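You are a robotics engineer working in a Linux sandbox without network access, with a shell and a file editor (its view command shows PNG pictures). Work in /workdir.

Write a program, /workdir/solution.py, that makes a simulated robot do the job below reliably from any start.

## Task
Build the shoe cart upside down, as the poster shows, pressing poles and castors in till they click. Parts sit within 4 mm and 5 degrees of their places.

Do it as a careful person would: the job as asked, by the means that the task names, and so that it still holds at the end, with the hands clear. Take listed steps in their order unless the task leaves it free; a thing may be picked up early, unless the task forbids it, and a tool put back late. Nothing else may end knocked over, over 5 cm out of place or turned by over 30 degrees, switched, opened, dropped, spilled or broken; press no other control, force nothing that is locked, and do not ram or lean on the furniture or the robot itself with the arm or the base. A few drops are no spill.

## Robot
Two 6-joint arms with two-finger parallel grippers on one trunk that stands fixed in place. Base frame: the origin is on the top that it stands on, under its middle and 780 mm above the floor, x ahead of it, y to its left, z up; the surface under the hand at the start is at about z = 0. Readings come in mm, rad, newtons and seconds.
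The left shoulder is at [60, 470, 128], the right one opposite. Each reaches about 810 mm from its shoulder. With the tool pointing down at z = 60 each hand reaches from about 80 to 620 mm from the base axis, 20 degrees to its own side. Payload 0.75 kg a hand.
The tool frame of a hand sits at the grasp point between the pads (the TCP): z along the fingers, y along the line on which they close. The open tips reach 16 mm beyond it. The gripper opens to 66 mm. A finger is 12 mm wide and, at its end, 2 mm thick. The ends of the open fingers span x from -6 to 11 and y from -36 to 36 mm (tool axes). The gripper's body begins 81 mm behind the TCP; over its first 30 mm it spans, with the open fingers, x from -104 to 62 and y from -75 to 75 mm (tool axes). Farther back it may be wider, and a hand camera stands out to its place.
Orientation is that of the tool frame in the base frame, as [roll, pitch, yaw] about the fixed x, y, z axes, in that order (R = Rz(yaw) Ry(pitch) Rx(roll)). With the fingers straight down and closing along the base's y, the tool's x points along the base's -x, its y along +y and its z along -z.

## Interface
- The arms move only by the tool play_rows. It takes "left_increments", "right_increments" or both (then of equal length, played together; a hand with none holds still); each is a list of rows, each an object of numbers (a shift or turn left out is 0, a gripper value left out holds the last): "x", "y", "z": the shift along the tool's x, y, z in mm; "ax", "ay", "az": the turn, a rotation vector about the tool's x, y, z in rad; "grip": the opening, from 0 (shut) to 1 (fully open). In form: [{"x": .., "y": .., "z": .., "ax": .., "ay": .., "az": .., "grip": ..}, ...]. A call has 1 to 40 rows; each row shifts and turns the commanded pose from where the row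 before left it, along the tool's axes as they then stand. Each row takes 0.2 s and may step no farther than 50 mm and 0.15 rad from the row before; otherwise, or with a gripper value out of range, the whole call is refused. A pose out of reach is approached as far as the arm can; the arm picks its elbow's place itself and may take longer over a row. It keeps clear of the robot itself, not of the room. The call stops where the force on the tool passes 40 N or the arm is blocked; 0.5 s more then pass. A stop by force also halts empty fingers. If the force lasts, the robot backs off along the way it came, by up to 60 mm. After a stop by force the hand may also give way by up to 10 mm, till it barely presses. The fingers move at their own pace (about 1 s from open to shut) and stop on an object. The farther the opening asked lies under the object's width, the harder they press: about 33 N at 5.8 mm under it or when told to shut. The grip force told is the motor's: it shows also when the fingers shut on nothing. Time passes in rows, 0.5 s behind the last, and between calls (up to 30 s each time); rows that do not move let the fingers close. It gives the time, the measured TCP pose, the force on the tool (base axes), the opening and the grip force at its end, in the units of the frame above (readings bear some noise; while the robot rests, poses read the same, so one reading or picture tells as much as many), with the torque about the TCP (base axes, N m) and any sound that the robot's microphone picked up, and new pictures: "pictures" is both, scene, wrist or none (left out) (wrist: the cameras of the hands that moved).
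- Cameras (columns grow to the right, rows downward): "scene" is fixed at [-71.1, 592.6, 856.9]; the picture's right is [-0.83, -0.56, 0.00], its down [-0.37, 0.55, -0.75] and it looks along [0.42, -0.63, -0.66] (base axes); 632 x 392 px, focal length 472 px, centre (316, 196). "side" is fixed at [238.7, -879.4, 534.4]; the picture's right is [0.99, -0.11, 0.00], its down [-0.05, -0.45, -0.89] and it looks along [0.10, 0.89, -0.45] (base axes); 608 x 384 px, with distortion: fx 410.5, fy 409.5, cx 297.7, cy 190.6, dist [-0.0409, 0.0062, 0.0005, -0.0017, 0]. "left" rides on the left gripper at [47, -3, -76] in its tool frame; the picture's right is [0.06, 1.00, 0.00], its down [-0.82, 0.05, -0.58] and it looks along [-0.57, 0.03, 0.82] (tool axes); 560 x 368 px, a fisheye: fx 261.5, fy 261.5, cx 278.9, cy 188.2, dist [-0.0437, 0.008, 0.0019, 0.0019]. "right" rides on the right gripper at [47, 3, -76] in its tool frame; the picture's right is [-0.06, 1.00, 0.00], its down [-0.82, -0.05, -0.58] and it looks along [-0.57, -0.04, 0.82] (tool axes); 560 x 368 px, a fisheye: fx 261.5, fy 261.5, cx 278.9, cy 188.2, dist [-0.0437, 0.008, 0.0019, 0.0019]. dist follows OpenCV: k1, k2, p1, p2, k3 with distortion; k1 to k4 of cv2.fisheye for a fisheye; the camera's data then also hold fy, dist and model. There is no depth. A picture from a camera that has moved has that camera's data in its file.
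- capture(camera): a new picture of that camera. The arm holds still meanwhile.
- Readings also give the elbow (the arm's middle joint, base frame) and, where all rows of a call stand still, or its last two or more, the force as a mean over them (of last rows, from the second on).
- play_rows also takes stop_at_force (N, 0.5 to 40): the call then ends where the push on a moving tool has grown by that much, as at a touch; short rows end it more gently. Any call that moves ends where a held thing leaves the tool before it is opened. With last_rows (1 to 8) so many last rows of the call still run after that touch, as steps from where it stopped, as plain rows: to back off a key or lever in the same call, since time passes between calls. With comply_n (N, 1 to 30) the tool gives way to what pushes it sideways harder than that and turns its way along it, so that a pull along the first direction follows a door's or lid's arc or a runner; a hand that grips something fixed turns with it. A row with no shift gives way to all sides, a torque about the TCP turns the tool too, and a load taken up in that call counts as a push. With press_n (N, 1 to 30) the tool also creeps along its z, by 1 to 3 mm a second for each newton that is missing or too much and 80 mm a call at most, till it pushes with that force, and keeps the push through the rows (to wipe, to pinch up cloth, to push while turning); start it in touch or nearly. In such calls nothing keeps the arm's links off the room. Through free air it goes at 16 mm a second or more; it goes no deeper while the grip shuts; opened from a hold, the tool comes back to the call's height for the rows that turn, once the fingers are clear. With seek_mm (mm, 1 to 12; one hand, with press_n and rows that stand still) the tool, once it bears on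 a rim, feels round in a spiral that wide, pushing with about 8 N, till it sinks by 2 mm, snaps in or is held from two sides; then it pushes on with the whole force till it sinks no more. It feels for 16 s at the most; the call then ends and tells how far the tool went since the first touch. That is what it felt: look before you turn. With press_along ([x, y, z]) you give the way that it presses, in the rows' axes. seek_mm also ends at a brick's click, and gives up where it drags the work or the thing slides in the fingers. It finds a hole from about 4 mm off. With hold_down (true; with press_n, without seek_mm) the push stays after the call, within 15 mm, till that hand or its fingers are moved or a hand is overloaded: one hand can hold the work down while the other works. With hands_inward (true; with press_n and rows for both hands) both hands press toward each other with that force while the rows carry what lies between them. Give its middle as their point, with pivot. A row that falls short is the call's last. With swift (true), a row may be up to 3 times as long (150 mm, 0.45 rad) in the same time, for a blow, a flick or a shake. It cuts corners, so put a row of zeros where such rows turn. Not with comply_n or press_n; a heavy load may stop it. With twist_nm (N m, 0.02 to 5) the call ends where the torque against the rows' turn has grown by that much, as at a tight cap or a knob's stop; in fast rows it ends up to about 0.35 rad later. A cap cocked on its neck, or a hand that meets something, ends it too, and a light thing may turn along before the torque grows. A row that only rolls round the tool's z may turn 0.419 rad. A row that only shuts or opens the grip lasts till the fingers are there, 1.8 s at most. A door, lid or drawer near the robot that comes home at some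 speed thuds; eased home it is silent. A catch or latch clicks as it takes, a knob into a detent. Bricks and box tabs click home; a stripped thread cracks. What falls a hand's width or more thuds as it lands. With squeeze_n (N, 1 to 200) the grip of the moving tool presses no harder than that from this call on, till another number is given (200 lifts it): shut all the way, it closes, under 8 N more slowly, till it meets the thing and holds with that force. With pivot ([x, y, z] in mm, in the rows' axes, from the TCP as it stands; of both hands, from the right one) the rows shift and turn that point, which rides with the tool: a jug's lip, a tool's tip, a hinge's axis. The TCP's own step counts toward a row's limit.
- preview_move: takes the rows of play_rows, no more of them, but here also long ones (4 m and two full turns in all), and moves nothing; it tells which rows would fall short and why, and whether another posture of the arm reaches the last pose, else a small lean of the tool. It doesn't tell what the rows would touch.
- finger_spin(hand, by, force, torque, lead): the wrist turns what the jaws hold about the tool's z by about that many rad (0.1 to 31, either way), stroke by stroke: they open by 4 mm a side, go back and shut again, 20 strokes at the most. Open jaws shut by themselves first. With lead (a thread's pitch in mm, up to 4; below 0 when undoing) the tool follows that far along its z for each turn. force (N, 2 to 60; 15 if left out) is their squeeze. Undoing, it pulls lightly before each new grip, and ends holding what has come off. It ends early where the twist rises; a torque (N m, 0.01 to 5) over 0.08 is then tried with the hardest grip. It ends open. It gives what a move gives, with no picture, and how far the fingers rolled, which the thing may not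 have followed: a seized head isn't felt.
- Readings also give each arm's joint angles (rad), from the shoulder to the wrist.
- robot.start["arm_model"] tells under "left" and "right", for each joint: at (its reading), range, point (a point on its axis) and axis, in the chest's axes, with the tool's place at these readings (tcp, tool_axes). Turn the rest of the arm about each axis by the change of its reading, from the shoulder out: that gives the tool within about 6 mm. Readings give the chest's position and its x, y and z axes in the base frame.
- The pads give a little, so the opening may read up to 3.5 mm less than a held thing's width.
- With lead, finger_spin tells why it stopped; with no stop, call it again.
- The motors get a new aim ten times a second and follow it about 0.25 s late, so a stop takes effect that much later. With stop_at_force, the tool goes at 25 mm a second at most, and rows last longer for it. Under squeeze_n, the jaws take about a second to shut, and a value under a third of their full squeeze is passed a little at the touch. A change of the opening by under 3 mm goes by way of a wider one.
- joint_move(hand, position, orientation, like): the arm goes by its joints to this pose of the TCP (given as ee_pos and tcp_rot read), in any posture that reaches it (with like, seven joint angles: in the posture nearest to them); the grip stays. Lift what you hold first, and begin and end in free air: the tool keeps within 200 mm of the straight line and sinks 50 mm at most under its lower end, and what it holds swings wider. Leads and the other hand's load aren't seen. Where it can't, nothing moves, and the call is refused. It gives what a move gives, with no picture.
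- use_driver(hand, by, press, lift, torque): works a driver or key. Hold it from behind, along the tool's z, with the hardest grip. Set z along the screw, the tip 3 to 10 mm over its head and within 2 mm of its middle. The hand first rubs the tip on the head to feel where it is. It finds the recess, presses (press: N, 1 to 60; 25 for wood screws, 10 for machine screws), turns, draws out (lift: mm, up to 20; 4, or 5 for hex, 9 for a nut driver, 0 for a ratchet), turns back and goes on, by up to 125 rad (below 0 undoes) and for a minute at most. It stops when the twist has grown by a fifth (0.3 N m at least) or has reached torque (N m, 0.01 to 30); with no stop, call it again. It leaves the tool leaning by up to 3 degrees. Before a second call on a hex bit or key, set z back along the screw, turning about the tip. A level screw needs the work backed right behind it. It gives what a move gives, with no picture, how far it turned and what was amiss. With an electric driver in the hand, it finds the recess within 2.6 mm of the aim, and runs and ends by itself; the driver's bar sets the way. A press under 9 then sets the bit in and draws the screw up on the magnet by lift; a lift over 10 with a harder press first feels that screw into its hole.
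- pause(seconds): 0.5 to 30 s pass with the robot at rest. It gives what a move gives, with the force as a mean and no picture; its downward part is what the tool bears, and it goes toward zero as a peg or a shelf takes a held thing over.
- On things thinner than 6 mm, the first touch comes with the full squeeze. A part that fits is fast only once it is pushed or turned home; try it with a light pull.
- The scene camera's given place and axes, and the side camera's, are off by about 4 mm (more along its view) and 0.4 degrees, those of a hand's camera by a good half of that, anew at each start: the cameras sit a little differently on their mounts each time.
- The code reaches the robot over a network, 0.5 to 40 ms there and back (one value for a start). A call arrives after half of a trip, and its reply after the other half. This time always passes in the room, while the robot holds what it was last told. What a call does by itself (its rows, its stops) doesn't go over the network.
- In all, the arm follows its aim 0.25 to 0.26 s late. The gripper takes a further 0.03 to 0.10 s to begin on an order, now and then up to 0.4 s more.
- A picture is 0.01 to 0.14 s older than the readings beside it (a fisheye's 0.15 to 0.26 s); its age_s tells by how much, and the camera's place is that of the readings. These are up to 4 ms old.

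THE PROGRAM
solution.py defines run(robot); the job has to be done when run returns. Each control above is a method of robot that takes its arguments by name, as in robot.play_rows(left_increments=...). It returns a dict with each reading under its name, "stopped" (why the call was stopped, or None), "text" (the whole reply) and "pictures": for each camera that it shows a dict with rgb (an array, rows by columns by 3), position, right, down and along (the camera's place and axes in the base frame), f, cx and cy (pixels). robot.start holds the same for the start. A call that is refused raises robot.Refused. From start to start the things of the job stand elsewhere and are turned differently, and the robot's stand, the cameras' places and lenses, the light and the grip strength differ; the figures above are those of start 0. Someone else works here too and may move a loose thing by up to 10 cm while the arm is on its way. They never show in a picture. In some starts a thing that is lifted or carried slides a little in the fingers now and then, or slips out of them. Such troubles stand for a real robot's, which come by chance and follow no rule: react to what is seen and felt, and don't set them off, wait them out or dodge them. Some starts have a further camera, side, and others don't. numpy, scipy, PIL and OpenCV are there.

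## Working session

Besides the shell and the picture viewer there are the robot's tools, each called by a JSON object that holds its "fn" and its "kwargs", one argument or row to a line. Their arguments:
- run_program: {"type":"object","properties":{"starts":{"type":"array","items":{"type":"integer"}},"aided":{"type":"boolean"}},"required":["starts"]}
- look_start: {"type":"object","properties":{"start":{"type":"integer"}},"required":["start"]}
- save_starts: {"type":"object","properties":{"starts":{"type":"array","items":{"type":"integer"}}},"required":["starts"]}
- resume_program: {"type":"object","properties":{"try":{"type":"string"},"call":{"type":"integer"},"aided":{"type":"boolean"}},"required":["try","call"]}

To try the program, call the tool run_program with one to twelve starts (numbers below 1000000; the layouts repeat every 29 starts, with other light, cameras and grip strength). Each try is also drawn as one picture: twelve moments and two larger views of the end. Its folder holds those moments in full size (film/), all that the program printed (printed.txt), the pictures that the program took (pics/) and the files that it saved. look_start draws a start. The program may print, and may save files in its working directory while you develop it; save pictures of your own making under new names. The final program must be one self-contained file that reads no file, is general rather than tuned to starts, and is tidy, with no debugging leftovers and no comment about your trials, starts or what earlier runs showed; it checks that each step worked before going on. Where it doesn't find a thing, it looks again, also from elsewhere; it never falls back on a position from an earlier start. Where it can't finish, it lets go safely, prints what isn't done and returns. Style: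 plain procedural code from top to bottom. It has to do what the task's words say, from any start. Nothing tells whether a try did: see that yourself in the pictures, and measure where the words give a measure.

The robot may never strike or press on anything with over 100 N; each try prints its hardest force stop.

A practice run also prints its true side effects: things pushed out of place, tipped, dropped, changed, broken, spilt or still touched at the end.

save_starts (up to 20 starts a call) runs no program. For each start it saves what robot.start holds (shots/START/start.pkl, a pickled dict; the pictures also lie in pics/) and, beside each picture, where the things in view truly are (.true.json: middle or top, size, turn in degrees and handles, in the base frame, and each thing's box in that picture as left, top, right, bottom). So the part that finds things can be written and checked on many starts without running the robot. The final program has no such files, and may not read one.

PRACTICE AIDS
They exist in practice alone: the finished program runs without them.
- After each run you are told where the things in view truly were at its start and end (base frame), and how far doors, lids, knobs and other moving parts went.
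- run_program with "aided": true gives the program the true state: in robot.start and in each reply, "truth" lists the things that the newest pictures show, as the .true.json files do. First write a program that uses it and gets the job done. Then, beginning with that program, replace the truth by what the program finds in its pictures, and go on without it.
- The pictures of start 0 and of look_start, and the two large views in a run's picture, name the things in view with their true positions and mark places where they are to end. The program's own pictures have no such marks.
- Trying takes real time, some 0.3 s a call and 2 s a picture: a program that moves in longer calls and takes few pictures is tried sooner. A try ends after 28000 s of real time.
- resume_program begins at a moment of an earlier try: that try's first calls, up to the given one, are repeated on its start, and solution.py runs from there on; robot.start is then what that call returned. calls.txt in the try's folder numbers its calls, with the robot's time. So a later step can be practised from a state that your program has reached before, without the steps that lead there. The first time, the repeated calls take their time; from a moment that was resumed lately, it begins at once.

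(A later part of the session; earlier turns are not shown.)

```bash
cd /workdir && for r in runs/034_*; do echo == $r; grep -nE "castor (left|right)|step push|HEARD|< press|NOCLICK|shut|< poise|< sight" $r/out.txt | awk '/insert castor/{f=1} f' | cut -c1-260; done | head -330
```

```text
== runs/034_start29
310:[550 1622s]  > insert castor left 0 w35 [ 4.  0. 42.] z[ 1.   0.  -0.2]
312:[559 1662s]   < sight v130 off [ 6.1  1.2 33.5] tilt [-0.1  0.1] local [-4.   1.  -0.7] doubt 0.47 sc [0.57, 0.58] | true [558.0, 97.0, 391.0] y-149 t1 mine [556.4  93.7 390.7]
313:[563 1678s]   < poise off [1.2 0.2 8.1] tilt [-0.1 -0.1]
314:[566 1683s]   < sight v132 off [1.2 1.  9.9] tilt [-0.4  0.2] local [-4.6  0.5 -1.6] doubt 0.48 sc [0.59, 0.55] | true [553.0, 97.0, 367.0] y-149 t2 mine [550.9  93.2 366.3]
315:[569 1694s]   < poise off [1.  0.3 7.5] tilt [-0.1 -0.2]
316:[570 1696s]       step push 0 gap 34.4 F [ 6.2 -2.8  2.5] | true [553.0, 96.0, 357.0] y-149 t2 mine [550.6  91.8 356.3] | true [546.0, 105.0, 319.0] y104 t0
317:[571 1698s]       step push 0 gap 34.4 F [ 5.9 -2.2  2.1] | true [552.0, 96.0, 354.0] y-149 t2 mine [550.5  92.2 351.8] | true [546.0, 105.0, 319.0] y104 t0
318:[572 1701s]       step push 0 gap 34.4 F [ 7.3 -3.3  1.3] | true [552.0, 97.0, 345.0] y-149 t2 mine [549.3  92.8 343.2] | true [546.0, 106.0, 319.0] y104 t0
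319:[573 1704s]       step push 0 gap 34.4 F [ 6.9 -3.6  2.6] | true [552.0, 97.0, 344.0] y-149 t2 mine [549.6  93.  342.6] | true [546.0, 106.0, 318.0] y104 t0
320:[574 1708s]    HEARD ['heard: snap']
321:[574 1708s]       step push 4 gap 34.4 F [ 4.7 -3.6  4.2] | true [552.0, 98.0, 343.0] y-148 t1 mine [550.   94.5 341.6] | true [545.0, 107.0, 318.0] y105 t0
322:[575 1713s]       step push 0 gap 34.4 F [ 4.  -2.5 -0.2] | true [552.0, 98.0, 344.0] y-148 t0 mine [549.6  94.4 342.5] | true [546.0, 107.0, 319.0] y105 t0
323:[575 1713s]   < press height 0.21 [-0.3  1.9] F [ 4.  -2.5 -0.2] 14.9/2 10.5/2 1.8/1 1.2/3 0.2/4 1.0/-0
334:[589 1749s]    shut right 34.4
338:[592 1756s]  > insert castor right 1 w35 [-2. -1. 44.] z[ 1.   0.  -0.1]
339:[598 1782s]   < sight v137 off [-0.9 -3.  36.9] tilt [1.3 0.4] local [-0.3  1.  -5.3] doubt 0.59 sc [0.57, 0.53] | true [550.0, -89.0, 393.0] y-30 t3 mine [550.7 -91.9 389.1]
340:[600 1793s]   < poise off [-0.9  0.   8. ] tilt [ 0.2 -0.1]
341:[603 1799s]   < sight v139 off [1.2 1.7 3.1] tilt [-0.1 -0.3] local [-3.2  0.1 -0.3] doubt 0.3 sc [0.6, 0.51] | true [551.0, -85.0, 360.0] y-30 t2 mine [549.3 -88.3 360.6]
342:[604 1807s]   < poise off [-0.5  0.2  9. ] tilt [ 0.2 -0.3]
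343:[605 1809s]       step push 0 gap 34.4 F [-0.6 -0.3  1.5] | true [550.0, -86.0, 353.0] y-30 t2 mine [548.7 -89.3 353.5] | true [545.0, -96.0, 319.0] y79 t180
344:[606 1811s]       step push 0 gap 34.4 F [ 0.2 -0.1  1.3] | true [550.0, -86.0, 348.0] y-30 t2 mine [548.2 -89.4 348.3] | true [545.0, -96.0, 319.0] y79 t180
345:[607 1815s]    HEARD ['heard: snap']
346:[607 1815s]       step push 0 gap 34.4 F [ 3.9 -0.2  7.5] | true [551.0, -86.0, 343.0] y-30 t1 mine [548.8 -89.8 344.1] | true [544.0, -96.0, 318.0] y79 t180
347:[608 1819s]       step push 0 gap 34.4 F [-0.7 -2.5  4.3] | true [551.0, -86.0, 343.0] y-30 t1 mine [549.2 -90.  344.1] | true [545.0, -96.0, 318.0] y79 t180
348:[608 1819s]   < press height 3.53 [1.  0.2] F [-0.7 -2.5  4.3] 13.0/2 7.9/1 3.5/8 3.5/4
349:[609 1822s]   HEARD ['heard: pop']
350:[610 1824s]   shut right 34.3
351:[611 1827s]    HEARD ['heard: snap']
352:[611 1827s]       step push 0 gap 34.3 F [4.9 1.  6.6] | true [550.0, -87.0, 343.0] y-30 t0 mine [549.3 -90.2 343.1] | true [544.0, -96.0, 318.0] y79 t180
353:[612 1830s]       step push 0 gap 34.3 F [-0.1 -0.3  1.5] | true [551.0, -87.0, 343.0] y-30 t0 mine [549.3 -90.2 343.4] | true [544.0, -96.0, 319.0] y79 t180
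354:[612 1830s]   < press height 2.55 [ 1.3 -0. ] F [-0.1 -0.3  1.5] 2.6/7 2.9/2
366:[625 1884s]    shut right 34.2
370:[628 1893s]  > insert castor right 2 w35 [-1.  1. 47.] z[ 0.8 -0.  -0.5]
372:[634 1931s]   < sight v144 off [-14.8  -1.4  31.3] tilt [-1.6 -0.4] local [14.7  0.2  0.5] doubt 0.98 sc [0.4, 0.36] | true [212.0, 118.0, 388.0] y-15 t1 mine [215.8 114.7 390.3]
373:[636 1942s]   < poise off [-0.4 -0.3  8.1] tilt [-0.1 -0.1]
374:[639 1948s]   < sight v146 off [ 1.5  1.5 10.2] tilt [-0.2 -1.1] local [12.7 -1.3 -2. ] doubt 0.41 sc [0.53, 0.46] | true [228.0, 118.0, 367.0] y-16 t1 mine [230.7 115.6 366.8]
375:[641 1958s]   < poise off [-0.  -0.5  9.4] tilt [-0.  -0.5]
376:[642 1960s]       step push 0 gap 34.2 F [1.7 8.2 4.3] | true [226.0, 117.0, 354.0] y-16 t1 mine [228.9 115.1 353. ] | true [223.0, 106.0, 319.0] y60 t0
377:[643 1963s]       step push 0 gap 34.2 F [1.8 7.7 3. ] | true [226.0, 118.0, 349.0] y-16 t1 mine [229.2 115.2 349. ] | true [223.0, 106.0, 319.0] y60 t0
378:[644 1966s]       step push 0 gap 34.2 F [4.  7.4 4.3] | true [226.0, 116.0, 344.0] y-16 t1 mine [227.6 114.  344.5] | true [223.0, 106.0, 318.0] y60 t0
379:[645 1970s]       step push 0 gap 34.2 F [1.3 8.2 4.2] | true [226.0, 116.0, 345.0] y-16 t1 mine [227.6 114.  345. ] | true [223.0, 106.0, 318.0] y60 t0
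380:[646 1975s]       step push 4 gap 34.2 F [0.  3.5 0.5] | true [226.0, 116.0, 344.0] y-16 t1 mine [227.6 114.  345. ] | true [223.0, 106.0, 318.0] y60 t0
381:[647 1980s]    HEARD ['heard: snap']
382:[647 1980s]       step push 8 gap 34.2 F [-1.1 -0.2  0.3] | true [225.0, 114.0, 343.0] y-16 t0 mine [227.2 112.4 342.9] | true [223.0, 104.0, 319.0] y60 t0
383:[648 1987s]    HEARD ['heard: pop']
384:[648 1987s]       step push 0 gap 34.2 F [1.2 6.2 2.3] | true [224.0, 116.0, 343.0] y-16 t1 mine [227.4 113.  342.8] | true [222.0, 104.0, 319.0] y60 t0
385:[648 1987s]   < press height 1.45 [-1.9 -1.4] F [1.2 6.2 2.3] 11.6/4 7.5/3 2.9/4 3.4/4 3.4/0 1.5/0 1.4/2
386:[648 1987s]   NOCLICK 1
387:[650 1993s]   shut right 34.6
388:[651 1997s]       step push 0 gap 34.6 F [-1.1 -2.4 -3.4] | true [224.0, 114.0, 348.0] y-15 t1 mine [226.5 113.3 344.1] | true [222.0, 103.0, 319.0] y62 t0
389:[652 2001s]       step push 4 gap 34.6 F [-1.7 -2.7 -2.3] | true [224.0, 113.0, 348.0] y-15 t1 mine [226.1 112.6 344.6] | true [222.0, 103.0, 319.0] y62 t0
390:[653 2005s]       step push 8 gap 34.6 F [-0.3  0.6  1.8] | true [225.0, 114.0, 346.0] y-15 t2 mine [225.4 112.6 345.1] | true [222.0, 103.0, 319.0] y62 t0
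391:[654 2010s]    HEARD ['heard: snap']
392:[654 2010s]       step push 12 gap 34.6 F [-0.4 -4.5  2.5] | true [225.0, 115.0, 343.0] y-15 t1 mine [225.6 113.3 342.9] | true [222.0, 104.0, 318.0] y62 t0
393:[655 2019s]       step push 0 gap 34.6 F [ 2.5  3.5 -1.6] | true [225.0, 116.0, 343.0] y-16 t0 mine [226.  114.2 341.9] | true [221.0, 105.0, 319.0] y62 t0
394:[655 2019s]   < press height 1.45 [-3.4 -0.2] F [ 2.5  3.5 -1.6] 2.5/-3 3.0/-2 3.6/2 1.4/2 0.4/-2
408:[672 2059s]    shut right 34.3
412:[675 2067s]  > insert castor right 3 w35 [ 5.  1. 47.] z[ 0.7  0.  -0.7]
414:[682 2098s]   < sight v152 off [-12.8   0.1  29.6] tilt [-0.7 -0.5] local [13.6 -1.6 -0.6] doubt 0.07 sc [0.63, 0.61] | true [224.0, -91.0, 387.0] y-60 t1 mine [225.9 -93.1 387.3]
415:[685 2109s]   < poise off [-0.6  0.8  7.7] tilt [-0.  -0.1]
416:[688 2114s]   < sight v154 off [-1.   2.2  8.6] tilt [0.9 0.6] local [13.5 -4.  -1.3] doubt 0.17 sc [0.58, 0.59] | true [236.0, -90.0, 365.0] y-60 t1 mine [238.1 -93.2 365.2]
417:[690 2122s]   < poise off [0.3 0.6 9.4] tilt [ 0.  -0.4]
418:[691 2125s]       step push 0 gap 34.3 F [0.8 5.3 2.2] | true [238.0, -92.0, 355.0] y-60 t0 mine [239.2 -95.2 354.3] | true [228.0, -98.0, 319.0] y44 t0
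419:[692 2127s]       step push 0 gap 34.3 F [0.8 4.8 2.5] | true [238.0, -92.0, 352.0] y-60 t0 mine [238.9 -94.9 351.7] | true [228.0, -98.0, 319.0] y44 t0
420:[693 2131s]       step push 0 gap 34.3 F [0.1 5.4 1.9] | true [237.0, -93.0, 346.0] y-60 t0 mine [238.9 -96.2 346.6] | true [228.0, -98.0, 319.0] y44 t0
421:[694 2134s]       step push 0 gap 34.3 F [0.7 4.3 2.8] | true [237.0, -93.0, 345.0] y-60 t0 mine [238.8 -96.2 344.9] | true [228.0, -98.0, 319.0] y44 t0
422:[695 2137s]       step push 0 gap 34.3 F [1.  4.7 4.9] | true [237.0, -93.0, 345.0] y-60 t0 mine [238.8 -96.3 344.4] | true [228.0, -98.0, 318.0] y44 t0
423:[696 2142s]    HEARD ['heard: snap']
424:[696 2142s]       step push 4 gap 34.3 F [2.3 5.  2.5] | true [237.0, -93.0, 343.0] y-60 t0 mine [238.2 -96.3 343.2] | true [228.0, -99.0, 319.0] y44 t0
425:[697 2147s]       step push 0 gap 34.3 F [ 0.3  3.9 -0.1] | true [237.0, -93.0, 343.0] y-60 t0 mine [238.2 -96.5 343.5] | true [228.0, -99.0, 319.0] y44 t0
426:[697 2147s]   < press height 1.26 [-0.4 -0.8] F [ 0.3  3.9 -0.1] 12.5/2 9.8/2 4.8/2 3.1/3 2.5/5 1.3/2 1.6/-0
== runs/034_start31
296:[514 1517s]  > insert castor left 0 w35 [ 2.  0. 45.] z[ 0.9 -0.   0.5]
298:[523 1555s]   < sight v124 off [ 3.3  0.8 24.2] tilt [ 1.5 -0.9] local [-0.9  0.  -1.3] doubt 0.35 sc [0.54, 0.68] | true [556.0, 95.0, 382.0] y-167 t0 mine [547.3  95.8 380.7]
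299:[527 1574s]   < poise off [-0.3  1.1  8.7] tilt [-0.2 -0.2]
300:[530 1578s]   < sight v126 off [-1.   0.6  7.2] tilt [-0.4  1.8] local [ 0.7 -1.7 -1.2] doubt 0.15 sc [0.6, 0.69] | true [551.0, 96.0, 365.0] y-167 t2 mine [543.9  95.  364.5]
301:[533 1590s]   < poise off [ 0.5 -0.6  7.7] tilt [-0.2 -0.1]
302:[534 1592s]       step push 0 gap 34.5 F [0.1 0.  2.2] | true [553.0, 95.0, 353.0] y-167 t2 mine [545.6  94.2 353.4] | true [550.0, 105.0, 319.0] y41 t180
303:[535 1594s]       step push 0 gap 34.5 F [ 0.2 -0.3  1.1] | true [554.0, 95.0, 349.0] y-167 t2 mine [546.3  94.2 348.7] | true [550.0, 105.0, 319.0] y41 t180
304:[536 1596s]       step push 0 gap 34.5 F [-0.2  0.6  1.4] | true [553.0, 95.0, 345.0] y-167 t2 mine [545.7  94.6 344.8] | true [550.0, 105.0, 319.0] y41 t180
305:[537 1599s]       step push 0 gap 34.5 F [ 0.7 -1.2  3.7] | true [553.0, 96.0, 344.0] y-167 t2 mine [545.6  95.1 344.2] | true [550.0, 106.0, 318.0] y41 t180
306:[538 1603s]    HEARD ['heard: snap']
307:[538 1603s]       step push 4 gap 34.4 F [ 2.3 -1.   6.9] | true [553.0, 95.0, 343.0] y-167 t1 mine [546.8  95.8 342.6] | true [550.0, 106.0, 318.0] y41 t180
308:[539 1608s]       step push 0 gap 34.4 F [-0.4 -0.2  2.8] | true [553.0, 96.0, 343.0] y-167 t0 mine [547.3  96.4 342.6] | true [550.0, 106.0, 318.0] y41 t180
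309:[539 1608s]   < press height 0.57 [1.9 2.3] F [-0.4 -0.2  2.8] 11.5/2 6.9/1 3.0/1 2.2/4 0.6/7 0.6/3
321:[553 1644s]    shut right 34.2
325:[556 1650s]  > hand_over castor right 5.89
331:[569 1686s]    shut left 3.8
334:[574 1695s]  > hand_over castor left 2.54
342:[586 1736s]  > hand_over castor left 3.02
349:[606 1793s]    shut right 34.7
352:[611 1804s]  > insert castor right 1 w35 [-1. -0. 46.] z[ 1.   0.  -0.2]
353:[619 1850s]   < sight v143 off [-0.2 -2.6 29. ] tilt [ 0. -1.] local [ 2.6  3.3 -1.6] doubt 0.11 sc [0.55, 0.59] | true [557.0, -89.0, 386.0] y-32 t2 mine [549.4 -86.4 385.7]
354:[621 1860s]   < poise off [0.9 0.2 6.8] tilt [-0.  -0.1]
355:[624 1867s]   < sight v145 off [-2.1  3.9  9.5] tilt [-0.3  0.1] local [ 5.3 -1.  -4. ] doubt 0.15 sc [0.49, 0.57] | true [554.0, -83.0, 366.0] y-32 t2 mine [550.3 -83.9 363.7]
356:[626 1876s]   < poise off [-0.5 -0.2  6.8] tilt [-0.1 -0.1]
357:[627 1879s]       step push 0 gap 34.7 F [7.2 2.9 0.8] | true [556.0, -87.0, 354.0] y-32 t2 mine [551.4 -86.9 350.7] | true [551.0, -97.0, 319.0] y-72 t0
358:[628 1881s]       step push 0 gap 34.7 F [6.1 2.6 1.9] | true [555.0, -86.0, 352.0] y-32 t2 mine [550.9 -86.7 349.8] | true [551.0, -97.0, 319.0] y-72 t0
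359:[629 1886s]       step push 4 gap 34.7 F [5.  1.2 2.6] | true [556.0, -87.0, 344.0] y-32 t2 mine [551.4 -87.1 342. ] | true [551.0, -97.0, 318.0] y-72 t0
360:[630 1889s]       step push 4 gap 34.7 F [4.1 1.4 3.2] | true [556.0, -87.0, 344.0] y-32 t2 mine [551.  -86.7 341.5] | true [551.0, -97.0, 318.0] y-72 t0
361:[631 1894s]    HEARD ['heard: snap']
362:[631 1894s]       step push 8 gap 34.2 F [2.7 0.8 7.5] | true [556.0, -87.0, 343.0] y-31 t0 mine [550.4 -86.3 341.8] | true [551.0, -97.0, 318.0] y-72 t0
363:[632 1901s]    HEARD ['heard: pop']
364:[632 1901s]       step push 0 gap 34.2 F [5.5 1.8 0.7] | true [554.0, -85.0, 343.0] y-31 t0 mine [549.9 -86.8 340.6] | true [550.0, -96.0, 319.0] y-72 t1
365:[632 1901s]   < press height 2.51 [-2.5  1.4] F [5.5 1.8 0.7] 11.5/1 10.6/2 2.9/3 2.3/3 2.5/8 1.3/1
366:[632 1901s]   NOCLICK 1
367:[634 1906s]   HEARD ['heard: thud']
368:[634 1906s]   shut right 0.1
369:[635 1908s]       step push 0 gap 0.1 F [ 3.7  2.  -0.1] | true [553.0, 95.0, 343.0] y-167 t0 mine [549.6 -87.2 341.3] | true [550.0, -97.0, 318.0] y-72 t0
370:[636 1910s]       step push 4 gap 0.1 F [-2.5 -0.9 -1.6] | true [553.0, 95.0, 343.0] y-167 t0 mine [550.1 -88.  339.7] | true [550.0, -97.0, 318.0] y-72 t0
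371:[637 1912s]       step push 4 gap 0.1 F [-1.4  0.4 -0.5] | true [553.0, 95.0, 343.0] y-167 t0 mine [550.1 -88.  339.7] | true [550.0, -97.0, 318.0] y-72 t0
372:[638 1914s]       step push 8 gap 0.1 F [-2.9 -0.1 -1.2] | true [553.0, 95.0, 343.0] y-167 t0 mine [550.2 -88.2 339.3] | true [550.0, -97.0, 318.0] y-72 t0
373:[639 1916s]       step push 12 gap 0.1 F [-0.7 -0.4  1.2] | true [553.0, 95.0, 343.0] y-167 t0 mine [551.6 -87.2 331.1] | true [550.0, -97.0, 318.0] y-72 t0
374:[640 1917s]   < press height -7.87 [-0.7  0.3] F [3.7 2.3 1.6] 2.0/-0 0.5/-2 0.5/-0 0.1/-1 -7.9/1 -7.7/2
375:[640 1917s]   NOCLICK 2
393:[665 2016s]    shut right 34.7
397:[668 2025s]  > insert castor right 1 w35 [ 0. -0. 48.] z[ 0.9  0.  -0.5]
398:[674 2054s]   < sight v154 off [ 1.2 -0.4 29.5] tilt [1.1 0.2] local [ 1.1  0.6 -1.5] doubt 0.23 sc [0.58, 0.65] | true [564.0, -95.0, 387.0] y-63 t0 mine [553.9 -90.7 385.9]
399:[677 2070s]   < poise off [-0.4 -0.2  7.3] tilt [-0.5 -0.1]
400:[680 2076s]   < sight v156 off [-1.5 -0.3  9.5] tilt [-1.9 -1.4] local [ 3.8  1.7 -3.9] doubt 0.54 sc [0.58, 0.64] | true [559.0, -93.0, 367.0] y-63 t1 mine [552.9 -90.2 364.2]
401:[682 2085s]   < poise off [-0.1  0.2  8.4] tilt [-0.1  0.2]
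402:[683 2088s]       step push 0 gap 34.6 F [8.3 5.5 3.8] | true [561.0, -91.0, 354.0] y-63 t1 mine [555.  -88.7 351.4] | true [551.0, -97.0, 318.0] y-72 t0
403:[684 2090s]       step push 0 gap 34.6 F [7.9 5.2 3.7] | true [561.0, -91.0, 350.0] y-63 t1 mine [555.3 -88.6 346.1] | true [551.0, -97.0, 318.0] y-72 t0
404:[685 2093s]       step push 0 gap 34.6 F [5.8 4.2 3.8] | true [561.0, -91.0, 346.0] y-63 t1 mine [554.6 -89.2 342.9] | true [551.0, -97.0, 319.0] y-72 t0
405:[686 2095s]       step push 0 gap 34.6 F [6.1 4.9 4.1] | true [560.0, -91.0, 344.0] y-63 t1 mine [554.7 -89.4 341.9] | true [551.0, -97.0, 318.0] y-72 t0
406:[687 2099s]       step push 0 gap 34.6 F [5.9 4.1 4.9] | true [560.0, -91.0, 344.0] y-63 t1 mine [554.5 -89.3 341.7] | true [551.0, -97.0, 318.0] y-72 t0
407:[688 2103s]    HEARD ['heard: snap']
408:[688 2103s]       step push 4 gap 34.6 F [4.1 2.1 6.6] | true [560.0, -92.0, 343.0] y-63 t1 mine [554.3 -89.4 340.4] | true [551.0, -97.0, 318.0] y-72 t0
409:[689 2107s]       step push 0 gap 34.6 F [4.7 5.1 2.6] | true [560.0, -92.0, 343.0] y-63 t0 mine [554.5 -90.  340.2] | true [551.0, -97.0, 319.0] y-72 t0
410:[689 2107s]   < press height 1.06 [-0.3 -0.6] F [4.7 5.1 2.6] 12.1/4 6.8/4 3.6/4 2.6/4 2.3/5 1.1/7 0.8/3
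422:[702 2146s]    shut right 34.5
426:[705 2156s]  > hand_over castor right 5.89
434:[721 2219s]    shut left 6.9
437:[726 2230s]  > hand_over castor left 2.54
< truncated lines 136-189 >
... 113.0, 366.0] y-31 t12 mine [226.  116.4 357.6]
378:[661 2033s]   < poise off [-0.4 -0.8  8. ] tilt [0.1 0.1]
379:[662 2036s]       step push 0 gap 35.1 F [0.1 6.4 2.7] | true [220.0, 114.0, 354.0] y-31 t11 mine [227.4 117.2 345.5] | true [216.0, 105.0, 319.0] y60 t4
380:[663 2039s]       step push 0 gap 35.1 F [1.2 6.2 1.6] | true [220.0, 114.0, 349.0] y-31 t11 mine [226.9 117.9 340.5] | true [216.0, 105.0, 320.0] y60 t6
381:[664 2043s]       step push 0 gap 35.1 F [0.7 6.2 2.8] | true [220.0, 114.0, 349.0] y-31 t12 mine [226.7 117.  341.2] | true [216.0, 105.0, 319.0] y60 t6
382:[665 2047s]       step push 4 gap 35.1 F [0.5 3.4 7.1] | true [220.0, 113.0, 347.0] y-31 t12 mine [226.7 116.3 338.8] | true [216.0, 104.0, 318.0] y59 t0
383:[666 2050s]       step push 4 gap 35.1 F [ 0.5 -0.7  1.2] | true [220.0, 113.0, 347.0] y-31 t11 mine [226.7 116.3 338.8] | true [216.0, 104.0, 318.0] y59 t0
384:[667 2055s]       step push 8 gap 35.1 F [-0.6 -3.6  1.5] | true [220.0, 112.0, 347.0] y-31 t11 mine [225.9 116.4 338.5] | true [216.0, 104.0, 318.0] y59 t0
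385:[668 2060s]       step push 12 gap 35.1 F [-0.9 -2.2  5.6] | true [221.0, 112.0, 347.0] y-31 t11 mine [225.8 116.5 338.4] | true [216.0, 104.0, 318.0] y59 t0
386:[669 2065s]   < press height 4.56 [-2.4 -1.1] F [0.5 1.7 0.8] 11.7/3 6.7/2 7.4/3 4.9/7 4.9/1 4.6/2 4.6/6 4.6/1
387:[671 2070s]   shut right 35.3
388:[672 2074s]       step push 0 gap 35.3 F [1.1 5.8 3. ] | true [220.0, 114.0, 344.0] y-24 t1 mine [225.4 116.8 338.6] | true [216.0, 103.0, 318.0] y59 t0
389:[673 2079s]    HEARD ['heard: snap']
390:[673 2079s]       step push 4 gap 35.3 F [0.8 3.1 4.7] | true [220.0, 114.0, 343.0] y-24 t1 mine [226.3 116.6 337.2] | true [216.0, 104.0, 318.0] y59 t0
391:[674 2085s]       step push 0 gap 35.3 F [2.  6.3 2.5] | true [220.0, 114.0, 343.0] y-24 t0 mine [226.1 116.1 337.9] | true [216.0, 103.0, 318.0] y59 t0
392:[674 2085s]   < press height 3.37 [-1.9 -1.6] F [2.  6.3 2.5] 4.8/3 3.4/5 4.1/2
404:[691 2132s]    shut right 34.3
408:[694 2142s]  > insert castor right 3 w35 [-3. -0. 46.] z[ 0.8  0.  -0.6]
410:[700 2172s]   < sight v157 off [-9.2 -3.4 34.9] tilt [ 2.2 -0.3] local [6.6 3.5 0. ] doubt 1.44 sc [0.34, 0.66] | true [226.0, -96.0, 393.0] y-73 t1 mine [230.2 -93.5 392.4]
411:[702 2181s]   < poise off [-0.4  0.6  8.7] tilt [-0.2  0.1]
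412:[705 2187s]   < sight v159 off [0.6 5.4 9.4] tilt [-1.5 -0.2] local [ 6.7 -1.1 -1.3] doubt 0.15 sc [0.56, 0.62] | true [233.0, -90.0, 367.0] y-74 t2 mine [238.7 -89.3 366.2]
413:[706 2191s]   < poise off [ 0.3 -0.2  8.6] tilt [-0.3 -0.1]
414:[709 2197s]   < sight v161 off [ 0.8 -0.5  7.9] tilt [-2.5 -0.6] local [ 8.2 -0.5 -1.8] doubt 0.34 sc [0.61, 0.6] | true [234.0, -96.0, 365.0] y-74 t1 mine [240.  -94.6 364.5]
415:[710 2201s]   < poise off [-0.1  0.4  7.8] tilt [-0.2  0. ]
416:[711 2204s]       step push 0 gap 34.3 F [-0.7  3.7  2.9] | true [234.0, -95.0, 354.0] y-74 t2 mine [240.2 -93.9 353.6] | true [222.0, -99.0, 319.0] y-106 t0
417:[712 2205s]       step push 0 gap 34.3 F [0.7 4.3 2.1] | true [234.0, -96.0, 350.0] y-74 t2 mine [240.  -94.3 349.7] | true [222.0, -99.0, 319.0] y-106 t0
418:[713 2209s]       step push 0 gap 34.3 F [0.7 3.9 2.9] | true [234.0, -95.0, 345.0] y-74 t2 mine [239.7 -93.8 343.3] | true [223.0, -99.0, 319.0] y-106 t0
419:[714 2212s]       step push 0 gap 34.3 F [-0.5  4.1  5.1] | true [234.0, -96.0, 344.0] y-74 t2 mine [240.2 -94.4 342.8] | true [224.0, -99.0, 318.0] y-106 t0
420:[715 2216s]    HEARD ['heard: snap']
421:[715 2216s]       step push 4 gap 34.3 F [0.7 3.3 5.7] | true [234.0, -96.0, 343.0] y-74 t1 mine [239.7 -94.  341.7] | true [224.0, -99.0, 318.0] y-105 t0
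422:[716 2221s]    HEARD ['heard: pop']
423:[716 2221s]       step push 0 gap 34.4 F [ 0.2  2.  -0.6] | true [234.0, -96.0, 343.0] y-74 t1 mine [240.1 -94.6 342.9] | true [224.0, -99.0, 319.0] y-105 t0
424:[716 2221s]   < press height 0.42 [ 0.3 -0.4] F [ 0.2  2.  -0.6] 12.5/3 8.5/2 2.1/3 1.5/5 0.4/6 1.6/-1
425:[716 2221s]   NOCLICK 1
426:[718 2227s]   shut right 34.2
427:[719 2231s]       step push 0 gap 34.2 F [-0.6  0.5  0.1] | true [234.0, -96.0, 344.0] y-75 t0 mine [240.4 -94.6 343.2] | true [224.0, -99.0, 318.0] y-105 t0
428:[720 2235s]       step push 4 gap 34.2 F [0.3 0.4 0.7] | true [233.0, -97.0, 344.0] y-75 t1 mine [240.2 -94.6 343. ] | true [223.0, -99.0, 318.0] y-105 t0
429:[721 2239s]    HEARD ['heard: snap']
430:[721 2239s]       step push 8 gap 34.2 F [1.4 1.5 2.1] | true [233.0, -97.0, 343.0] y-75 t0 mine [239.1 -94.3 341.9] | true [223.0, -100.0, 318.0] y-105 t0
431:[722 2244s]       step push 0 gap 34.2 F [0.3 3.7 2.6] | true [233.0, -96.0, 343.0] y-75 t0 mine [239.4 -94.6 341.6] | true [223.0, -100.0, 318.0] y-105 t0
432:[722 2244s]   < press height 0.64 [-0.5 -0.4] F [0.3 3.7 2.6] 1.8/0 1.7/1 0.6/2 0.3/3
== runs/034_start42
424:[718 2092s]  > insert castor left 0 w35 [ 2.  1. 48.] z[ 1.   0.  -0.2]
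426:[728 2133s]   < sight v168 off [-1.3  6.2 32.5] tilt [-0.6  0.9] local [ 1.4 -5.9 -2.4] doubt 0.52 sc [0.65, 0.58] | true [502.0, 89.0, 390.0] y-169 t0 mine [505.6  80.3 388.8]
427:[730 2144s]   < poise off [-0.7 -0.1  8.4] tilt [-0.2  0.2]
428:[733 2150s]   < sight v170 off [ 0.3 -0.3  8.3] tilt [0.1 0.4] local [-0.  -6.  -3.1] doubt 0.6 sc [0.64, 0.59] | true [504.0, 83.0, 365.0] y-169 t1 mine [505.7  73.6 363.7]
429:[735 2159s]   < poise off [-0.2  0.5  8. ] tilt [0.1 0. ]
430:[736 2162s]       step push 0 gap 34.9 F [ 6.7 -2.9  2. ] | true [503.0, 83.0, 353.0] y-169 t1 mine [505.8  74.2 351.5] | true [501.0, 94.0, 319.0] y45 t180
431:[737 2164s]       step push 0 gap 34.9 F [ 6.5 -3.   0.6] | true [504.0, 83.0, 350.0] y-169 t1 mine [505.8  74.4 349.1] | true [501.0, 94.0, 319.0] y45 t180
432:[738 2168s]       step push 0 gap 34.9 F [ 5.7 -2.1  1.8] | true [504.0, 83.0, 345.0] y-168 t1 mine [506.5  74.3 343.5] | true [501.0, 94.0, 319.0] y45 t180
433:[739 2172s]       step push 0 gap 34.9 F [ 6.  -2.7  2.3] | true [503.0, 84.0, 344.0] y-168 t1 mine [505.9  74.8 342.6] | true [501.0, 94.0, 318.0] y45 t180
434:[740 2177s]    HEARD ['heard: snap']
435:[740 2177s]       step push 4 gap 34.9 F [ 4.6 -2.6  1.3] | true [503.0, 83.0, 343.0] y-168 t0 mine [505.7  74.9 342.2] | true [501.0, 94.0, 319.0] y45 t180
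436:[741 2182s]       step push 0 gap 34.9 F [ 4.  -3.5 -1.5] | true [503.0, 84.0, 344.0] y-168 t0 mine [505.2  75.1 342.4] | true [501.0, 94.0, 319.0] y45 t180
437:[741 2182s]   < press height 1.72 [-0.5  1.2] F [ 4.  -3.5 -1.5] 11.1/2 8.8/1 3.1/2 2.2/2 1.7/1 2.0/-2
449:[759 2234s]    shut right 34.1
453:[762 2242s]  > insert castor right 1 w35 [-4.  0. 49.] z[ 0.9 -0.1 -0.4]
455:[768 2266s]   < sight v176 off [ 1.4  4.2 32.4] tilt [-2.5 -1.3] local [-1.5 -1.7 -0.8] doubt 0.36 sc [0.62, 0.65] | true [501.0, -99.0, 391.0] y-65 t4 mine [ 502.7 -106.7  390.6]
456:[770 2274s]   < poise off [ 0.5 -0.4  7.9] tilt [0.2 0. ]
457:[773 2279s]   < sight v178 off [ 2.1 -3.2  9.2] tilt [-0.6  0.4] local [-3.3  0.4 -1.7] doubt 0.24 sc [0.61, 0.66] | true [502.0, -107.0, 367.0] y-65 t2 mine [ 502.3 -111.4  366. ]
458:[776 2291s]   < poise off [-0.7  0.8  8.7] tilt [ 0.4 -0.2]
459:[777 2294s]       step push 0 gap 34.1 F [3.4 5.  2. ] | true [501.0, -104.0, 356.0] y-66 t0 mine [ 501.  -108.4  355.6] | true [491.0, -108.0, 319.0] y-170 t0
460:[778 2296s]       step push 0 gap 34.1 F [3.6 3.7 1.9] | true [501.0, -105.0, 354.0] y-66 t1 mine [ 500.5 -109.7  352.6] | true [491.0, -108.0, 319.0] y-170 t0
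461:[779 2299s]       step push 0 gap 34.1 F [3.7 5.3 1.8] | true [501.0, -104.0, 346.0] y-65 t1 mine [ 501.1 -108.9  346.3] | true [491.0, -108.0, 319.0] y-170 t0
462:[780 2302s]       step push 0 gap 34.1 F [3.9 4.  1.2] | true [501.0, -104.0, 345.0] y-66 t1 mine [ 501.6 -109.7  344. ] | true [491.0, -108.0, 319.0] y-170 t0
463:[781 2305s]       step push 0 gap 34.1 F [3.6 5.  3.7] | true [501.0, -104.0, 345.0] y-66 t1 mine [ 501.5 -109.8  344.9] | true [491.0, -108.0, 318.0] y-170 t0
464:[782 2309s]       step push 4 gap 34.1 F [2.7 0.6 3.3] | true [500.0, -104.0, 344.0] y-66 t1 mine [ 502.  -111.2  343.9] | true [491.0, -108.0, 318.0] y-170 t0
465:[783 2314s]    HEARD ['heard: snap']
466:[783 2314s]       step push 8 gap 34.1 F [3.9 0.  3.1] | true [500.0, -105.0, 343.0] y-66 t0 mine [ 502.  -111.1  343.9] | true [490.0, -109.0, 318.0] y-170 t0
467:[784 2320s]    HEARD ['heard: pop']
468:[784 2320s]       step push 0 gap 34.1 F [ 0.4  3.7 -0.8] | true [500.0, -106.0, 345.0] y-66 t0 mine [ 502.2 -112.1  344.7] | true [490.0, -109.0, 319.0] y-170 t0
469:[784 2320s]   < press height 2.12 [ 1.8 -3.2] F [ 0.4  3.7 -0.8] 13.9/2 10.9/2 4.6/2 2.3/1 3.1/4 2.1/3 2.1/3 2.9/-1
470:[784 2320s]   NOCLICK 1
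471:[786 2324s]   shut right 34.5
472:[787 2327s]       step push 0 gap 34.5 F [ 0.6 -0.9  0. ] | true [499.0, -107.0, 345.0] y-68 t2 mine [ 502.5 -114.7  345.3] | true [489.0, -110.0, 319.0] y-171 t0
473:[788 2332s]       step push 4 gap 34.5 F [ 1.1 -1.   0.9] | true [498.0, -107.0, 345.0] y-69 t2 mine [ 501.  -114.8  344.5] | true [489.0, -110.0, 319.0] y-171 t0
474:[789 2337s]       step push 8 gap 34.5 F [ 2.1 -0.3  3.5] | true [498.0, -107.0, 344.0] y-69 t2 mine [ 501.3 -115.5  344.6] | true [488.0, -111.0, 318.0] y-171 t0
475:[790 2342s]    HEARD ['heard: snap']
476:[790 2342s]       step push 12 gap 34.5 F [ 0.1 -1.8  6.1] | true [498.0, -107.0, 343.0] y-68 t1 mine [ 501.3 -115.5  344.6] | true [488.0, -111.0, 318.0] y-171 t0
477:[791 2352s]       step push 0 gap 34.5 F [ 1.6  5.4 -1.4] | true [498.0, -107.0, 343.0] y-69 t1 mine [ 501.3 -115.6  344.4] | true [488.0, -111.0, 318.0] y-171 t0
478:[791 2352s]   < press height 2.81 [ 0.9 -6.7] F [ 1.6  5.4 -1.4] 3.5/0 2.7/1 2.8/4 2.8/6 2.7/-1
489:[803 2390s]    shut right 34.4
493:[806 2397s]  > insert castor right 2 w35 [-1. -1. 47.] z[ 0.9  0.  -0.4]
494:[813 2430s]   < sight v183 off [-1.7  5.3 29.8] tilt [ 0.5 -0.5] local [ 2.1 -0.8 -1.1] doubt 0.8 sc [0.61, 0.6] | true [172.0, 126.0, 387.0] y-32 t1 mine [178.1 120.  386.5]
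495:[815 2440s]   < poise off [-0.1  0.8  6.9] tilt [ 0.3 -0.1]
496:[818 2445s]   < sight v185 off [ 4.6 -0.5  8.5] tilt [ 0.6 -0.4] local [-1.6  0.6 -3.2] doubt 0.02 sc [0.56, 0.57] | true [179.0, 119.0, 366.0] y-33 t1 mine [180.4 115.6 363.2]
497:[820 2455s]   < poise off [-0.7  0.7  7.1] tilt [ 0.1 -0. ]
498:[823 2461s]   < sight v187 off [ 0.2 -0.1  7.6] tilt [0.  0.1] local [-2.4  0.8 -2.6] doubt 0.24 sc [0.54, 0.54] | true [174.0, 121.0, 364.0] y-33 t1 mine [175.  116.7 362.7]
499:[824 2467s]   < poise off [ 0.1 -0.4  6.9] tilt [-0.2 -0.1]
500:[825 2470s]       step push 0 gap 34.4 F [0.9 7.3 2. ] | true [175.0, 121.0, 354.0] y-33 t1 mine [176.9 116.4 352.4] | true [168.0, 111.0, 318.0] y146 t0
501:[826 2472s]       step push 0 gap 34.4 F [0.1 7.1 2.4] | true [175.0, 121.0, 350.0] y-33 t1 mine [177.4 116.5 348.7] | true [168.0, 111.0, 318.0] y146 t0
502:[827 2476s]       step push 0 gap 34.4 F [1.  5.2 2.6] | true [174.0, 120.0, 345.0] y-33 t1 mine [177.4 115.9 343. ] | true [168.0, 111.0, 318.0] y146 t0
503:[828 2479s]       step push 0 gap 34.4 F [1.1 5.3 0.6] | true [173.0, 120.0, 345.0] y-33 t1 mine [177.4 115.9 343. ] | true [168.0, 111.0, 318.0] y146 t0
504:[829 2483s]    HEARD ['heard: snap']
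505:[829 2483s]       step push 4 gap 34.4 F [0.4 6.8 2.9] | true [173.0, 120.0, 344.0] y-33 t1 mine [177.1 115.7 341.7] | true [167.0, 110.0, 319.0] y146 t0
506:[830 2488s]       step push 0 gap 34.4 F [-1.6  6.2  0.2] | true [173.0, 120.0, 343.0] y-33 t0 mine [177.  115.3 342. ] | true [167.0, 110.0, 319.0] y146 t0
507:[830 2488s]   < press height 1.36 [ 2.2 -1.1] F [-1.6  6.2  0.2] 12.2/2 8.5/2 2.7/3 2.7/1 1.4/3 1.7/0
518:[842 2519s]    shut right 34.4
522:[845 2530s]  > insert castor right 3 w35 [ 3. -1. 48.] z[-0.3  0.  -0.9]
524:[854 2570s]   < sight v192 off [ 4.7 -2.7 30.8] tilt [1.7 1. ] local [-5.6 -0.1 -2.6] doubt 0.36 sc [0.55, 0.49] | true [157.0, -105.0, 388.0] y162 t1 mine [ 155.7 -109.8  386.3]
525:[855 2574s]   < poise off [-0.4  0.   8.4] tilt [ 0.1 -0. ]
526:[858 2578s]   < sight v194 off [-4.5  0.5  9.5] tilt [ 0.  -1.3] local [-1.7  0.1 -2.6] doubt 0.05 sc [0.51, 0.48] | true [149.0, -103.0, 365.0] y162 t2 mine [ 150.  -107.1  364.5]
527:[859 2583s]   < poise off [-0.1 -0.4  8.4] tilt [-0.1  0.2]
528:[860 2586s]       step push 0 gap 34.8 F [1.  5.5 5. ] | true [154.0, -103.0, 354.0] y162 t1 mine [ 154.8 -107.5  352.9] | true [156.0, -92.0, 319.0] y23 t0
529:[861 2587s]       step push 0 gap 34.8 F [1.3 4.8 4.4] | true [155.0, -103.0, 350.0] y161 t1 mine [ 154.9 -107.3  349.4] | true [156.0, -92.0, 319.0] y23 t0
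530:[862 2590s]       step push 0 gap 34.8 F [0.6 4.9 3.9] | true [155.0, -103.0, 345.0] y161 t1 mine [ 154.9 -107.3  344.2] | true [156.0, -92.0, 319.0] y23 t0
531:[863 2594s]       step push 0 gap 34.8 F [0.8 5.4 6.6] | true [154.0, -103.0, 344.0] y161 t2 mine [ 154.8 -108.   343.2] | true [156.0, -92.0, 318.0] y23 t0
532:[864 2598s]       step push 4 gap 34.8 F [1.4 3.3 8.7] | true [154.0, -104.0, 343.0] y161 t2 mine [ 154.3 -108.3  342.1] | true [156.0, -92.0, 319.0] y23 t1
533:[865 2602s]       step push 4 gap 34.8 F [ 0.4  4.6 10.3] | true [154.0, -104.0, 343.0] y161 t2 mine [ 155.  -108.7  342.3] | true [156.0, -92.0, 319.0] y23 t1
534:[866 2606s]       step push 8 gap 34.8 F [1.4 0.3 6.3] | true [154.0, -104.0, 343.0] y161 t2 mine [ 155.  -108.7  342.3] | true [156.0, -92.0, 319.0] y23 t1
535:[867 2610s]       step push 12 gap 34.8 F [ 0.5 -0.9  9.2] | true [154.0, -104.0, 343.0] y161 t2 mine [ 155.  -108.7  342.3] | true [156.0, -92.0, 319.0] y23 t2
536:[868 2613s]   < press height 2.24 [ 0.6 -1.1] F [ 0.  -2.6 -2.5] 12.7/5 9.2/4 4.0/4 3.0/7 2.0/9 2.2/10 2.2/6 2.2/9 2.2/-2
537:[868 2613s]   NOCLICK 1
538:[869 2615s]   HEARD ['heard: thud']
539:[870 2617s]   shut right 0.0
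540:[871 2618s]       step push 0 gap 0.0 F [0.9 2.8 1.6] | true [173.0, 120.0, 343.0] y-33 t0 mine [ 154.9 -108.7  342.3] | true [156.0, -92.0, 319.0] y22 t0
541:[872 2620s]       step push 4 gap 0.0 F [1.  1.4 1.4] | true [173.0, 120.0, 343.0] y-33 t0 mine [ 154.9 -108.7  342.3] | true [156.0, -92.0, 319.0] y22 t0
542:[873 2621s]       step push 8 gap 0.0 F [ 0.3 -1.2  0.4] | true [173.0, 120.0, 343.0] y-33 t0 mine [ 154.6 -109.   342.2] | true [156.0, -92.0, 319.0] y22 t0
543:[874 2623s]       step push 12 gap 0.0 F [-0.7 -1.  -1. ] | true [173.0, 120.0, 343.0] y-33 t0 mine [ 154.2 -108.6  338.9] | true [156.0, -92.0, 319.0] y22 t0
544:[875 2624s]   < press height -1.27 [-0.3 -1.3] F [-0.9 -1.4 -3.6] 2.2/2 2.2/1 2.1/0 -1.3/-1 -1.3/-4
545:[875 2624s]   NOCLICK 2
546:[877 2627s]   shut right 0.1
547:[878 2629s]       step push 0 gap 0.1 F [1.3 4.8 3.7] | true [173.0, 120.0, 343.0] y-33 t0 mine [ 154.6 -106.9  336. ] | true [156.0, -92.0, 319.0] y22 t0
548:[879 2630s]       step push 0 gap 0.1 F [0.4 4.3 4.7] | true [173.0, 120.0, 343.0] y-33 t0 mine [ 154.4 -108.   333. ] | true [156.0, -92.0, 319.0] y22 t0
549:[880 2631s]   < press height -7.2 [-0.1 -0.7] F [1.1 1.4 1.1] -4.1/4 -7.2/5 -7.2/1
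550:[880 2631s]   NOCLICK 3
```

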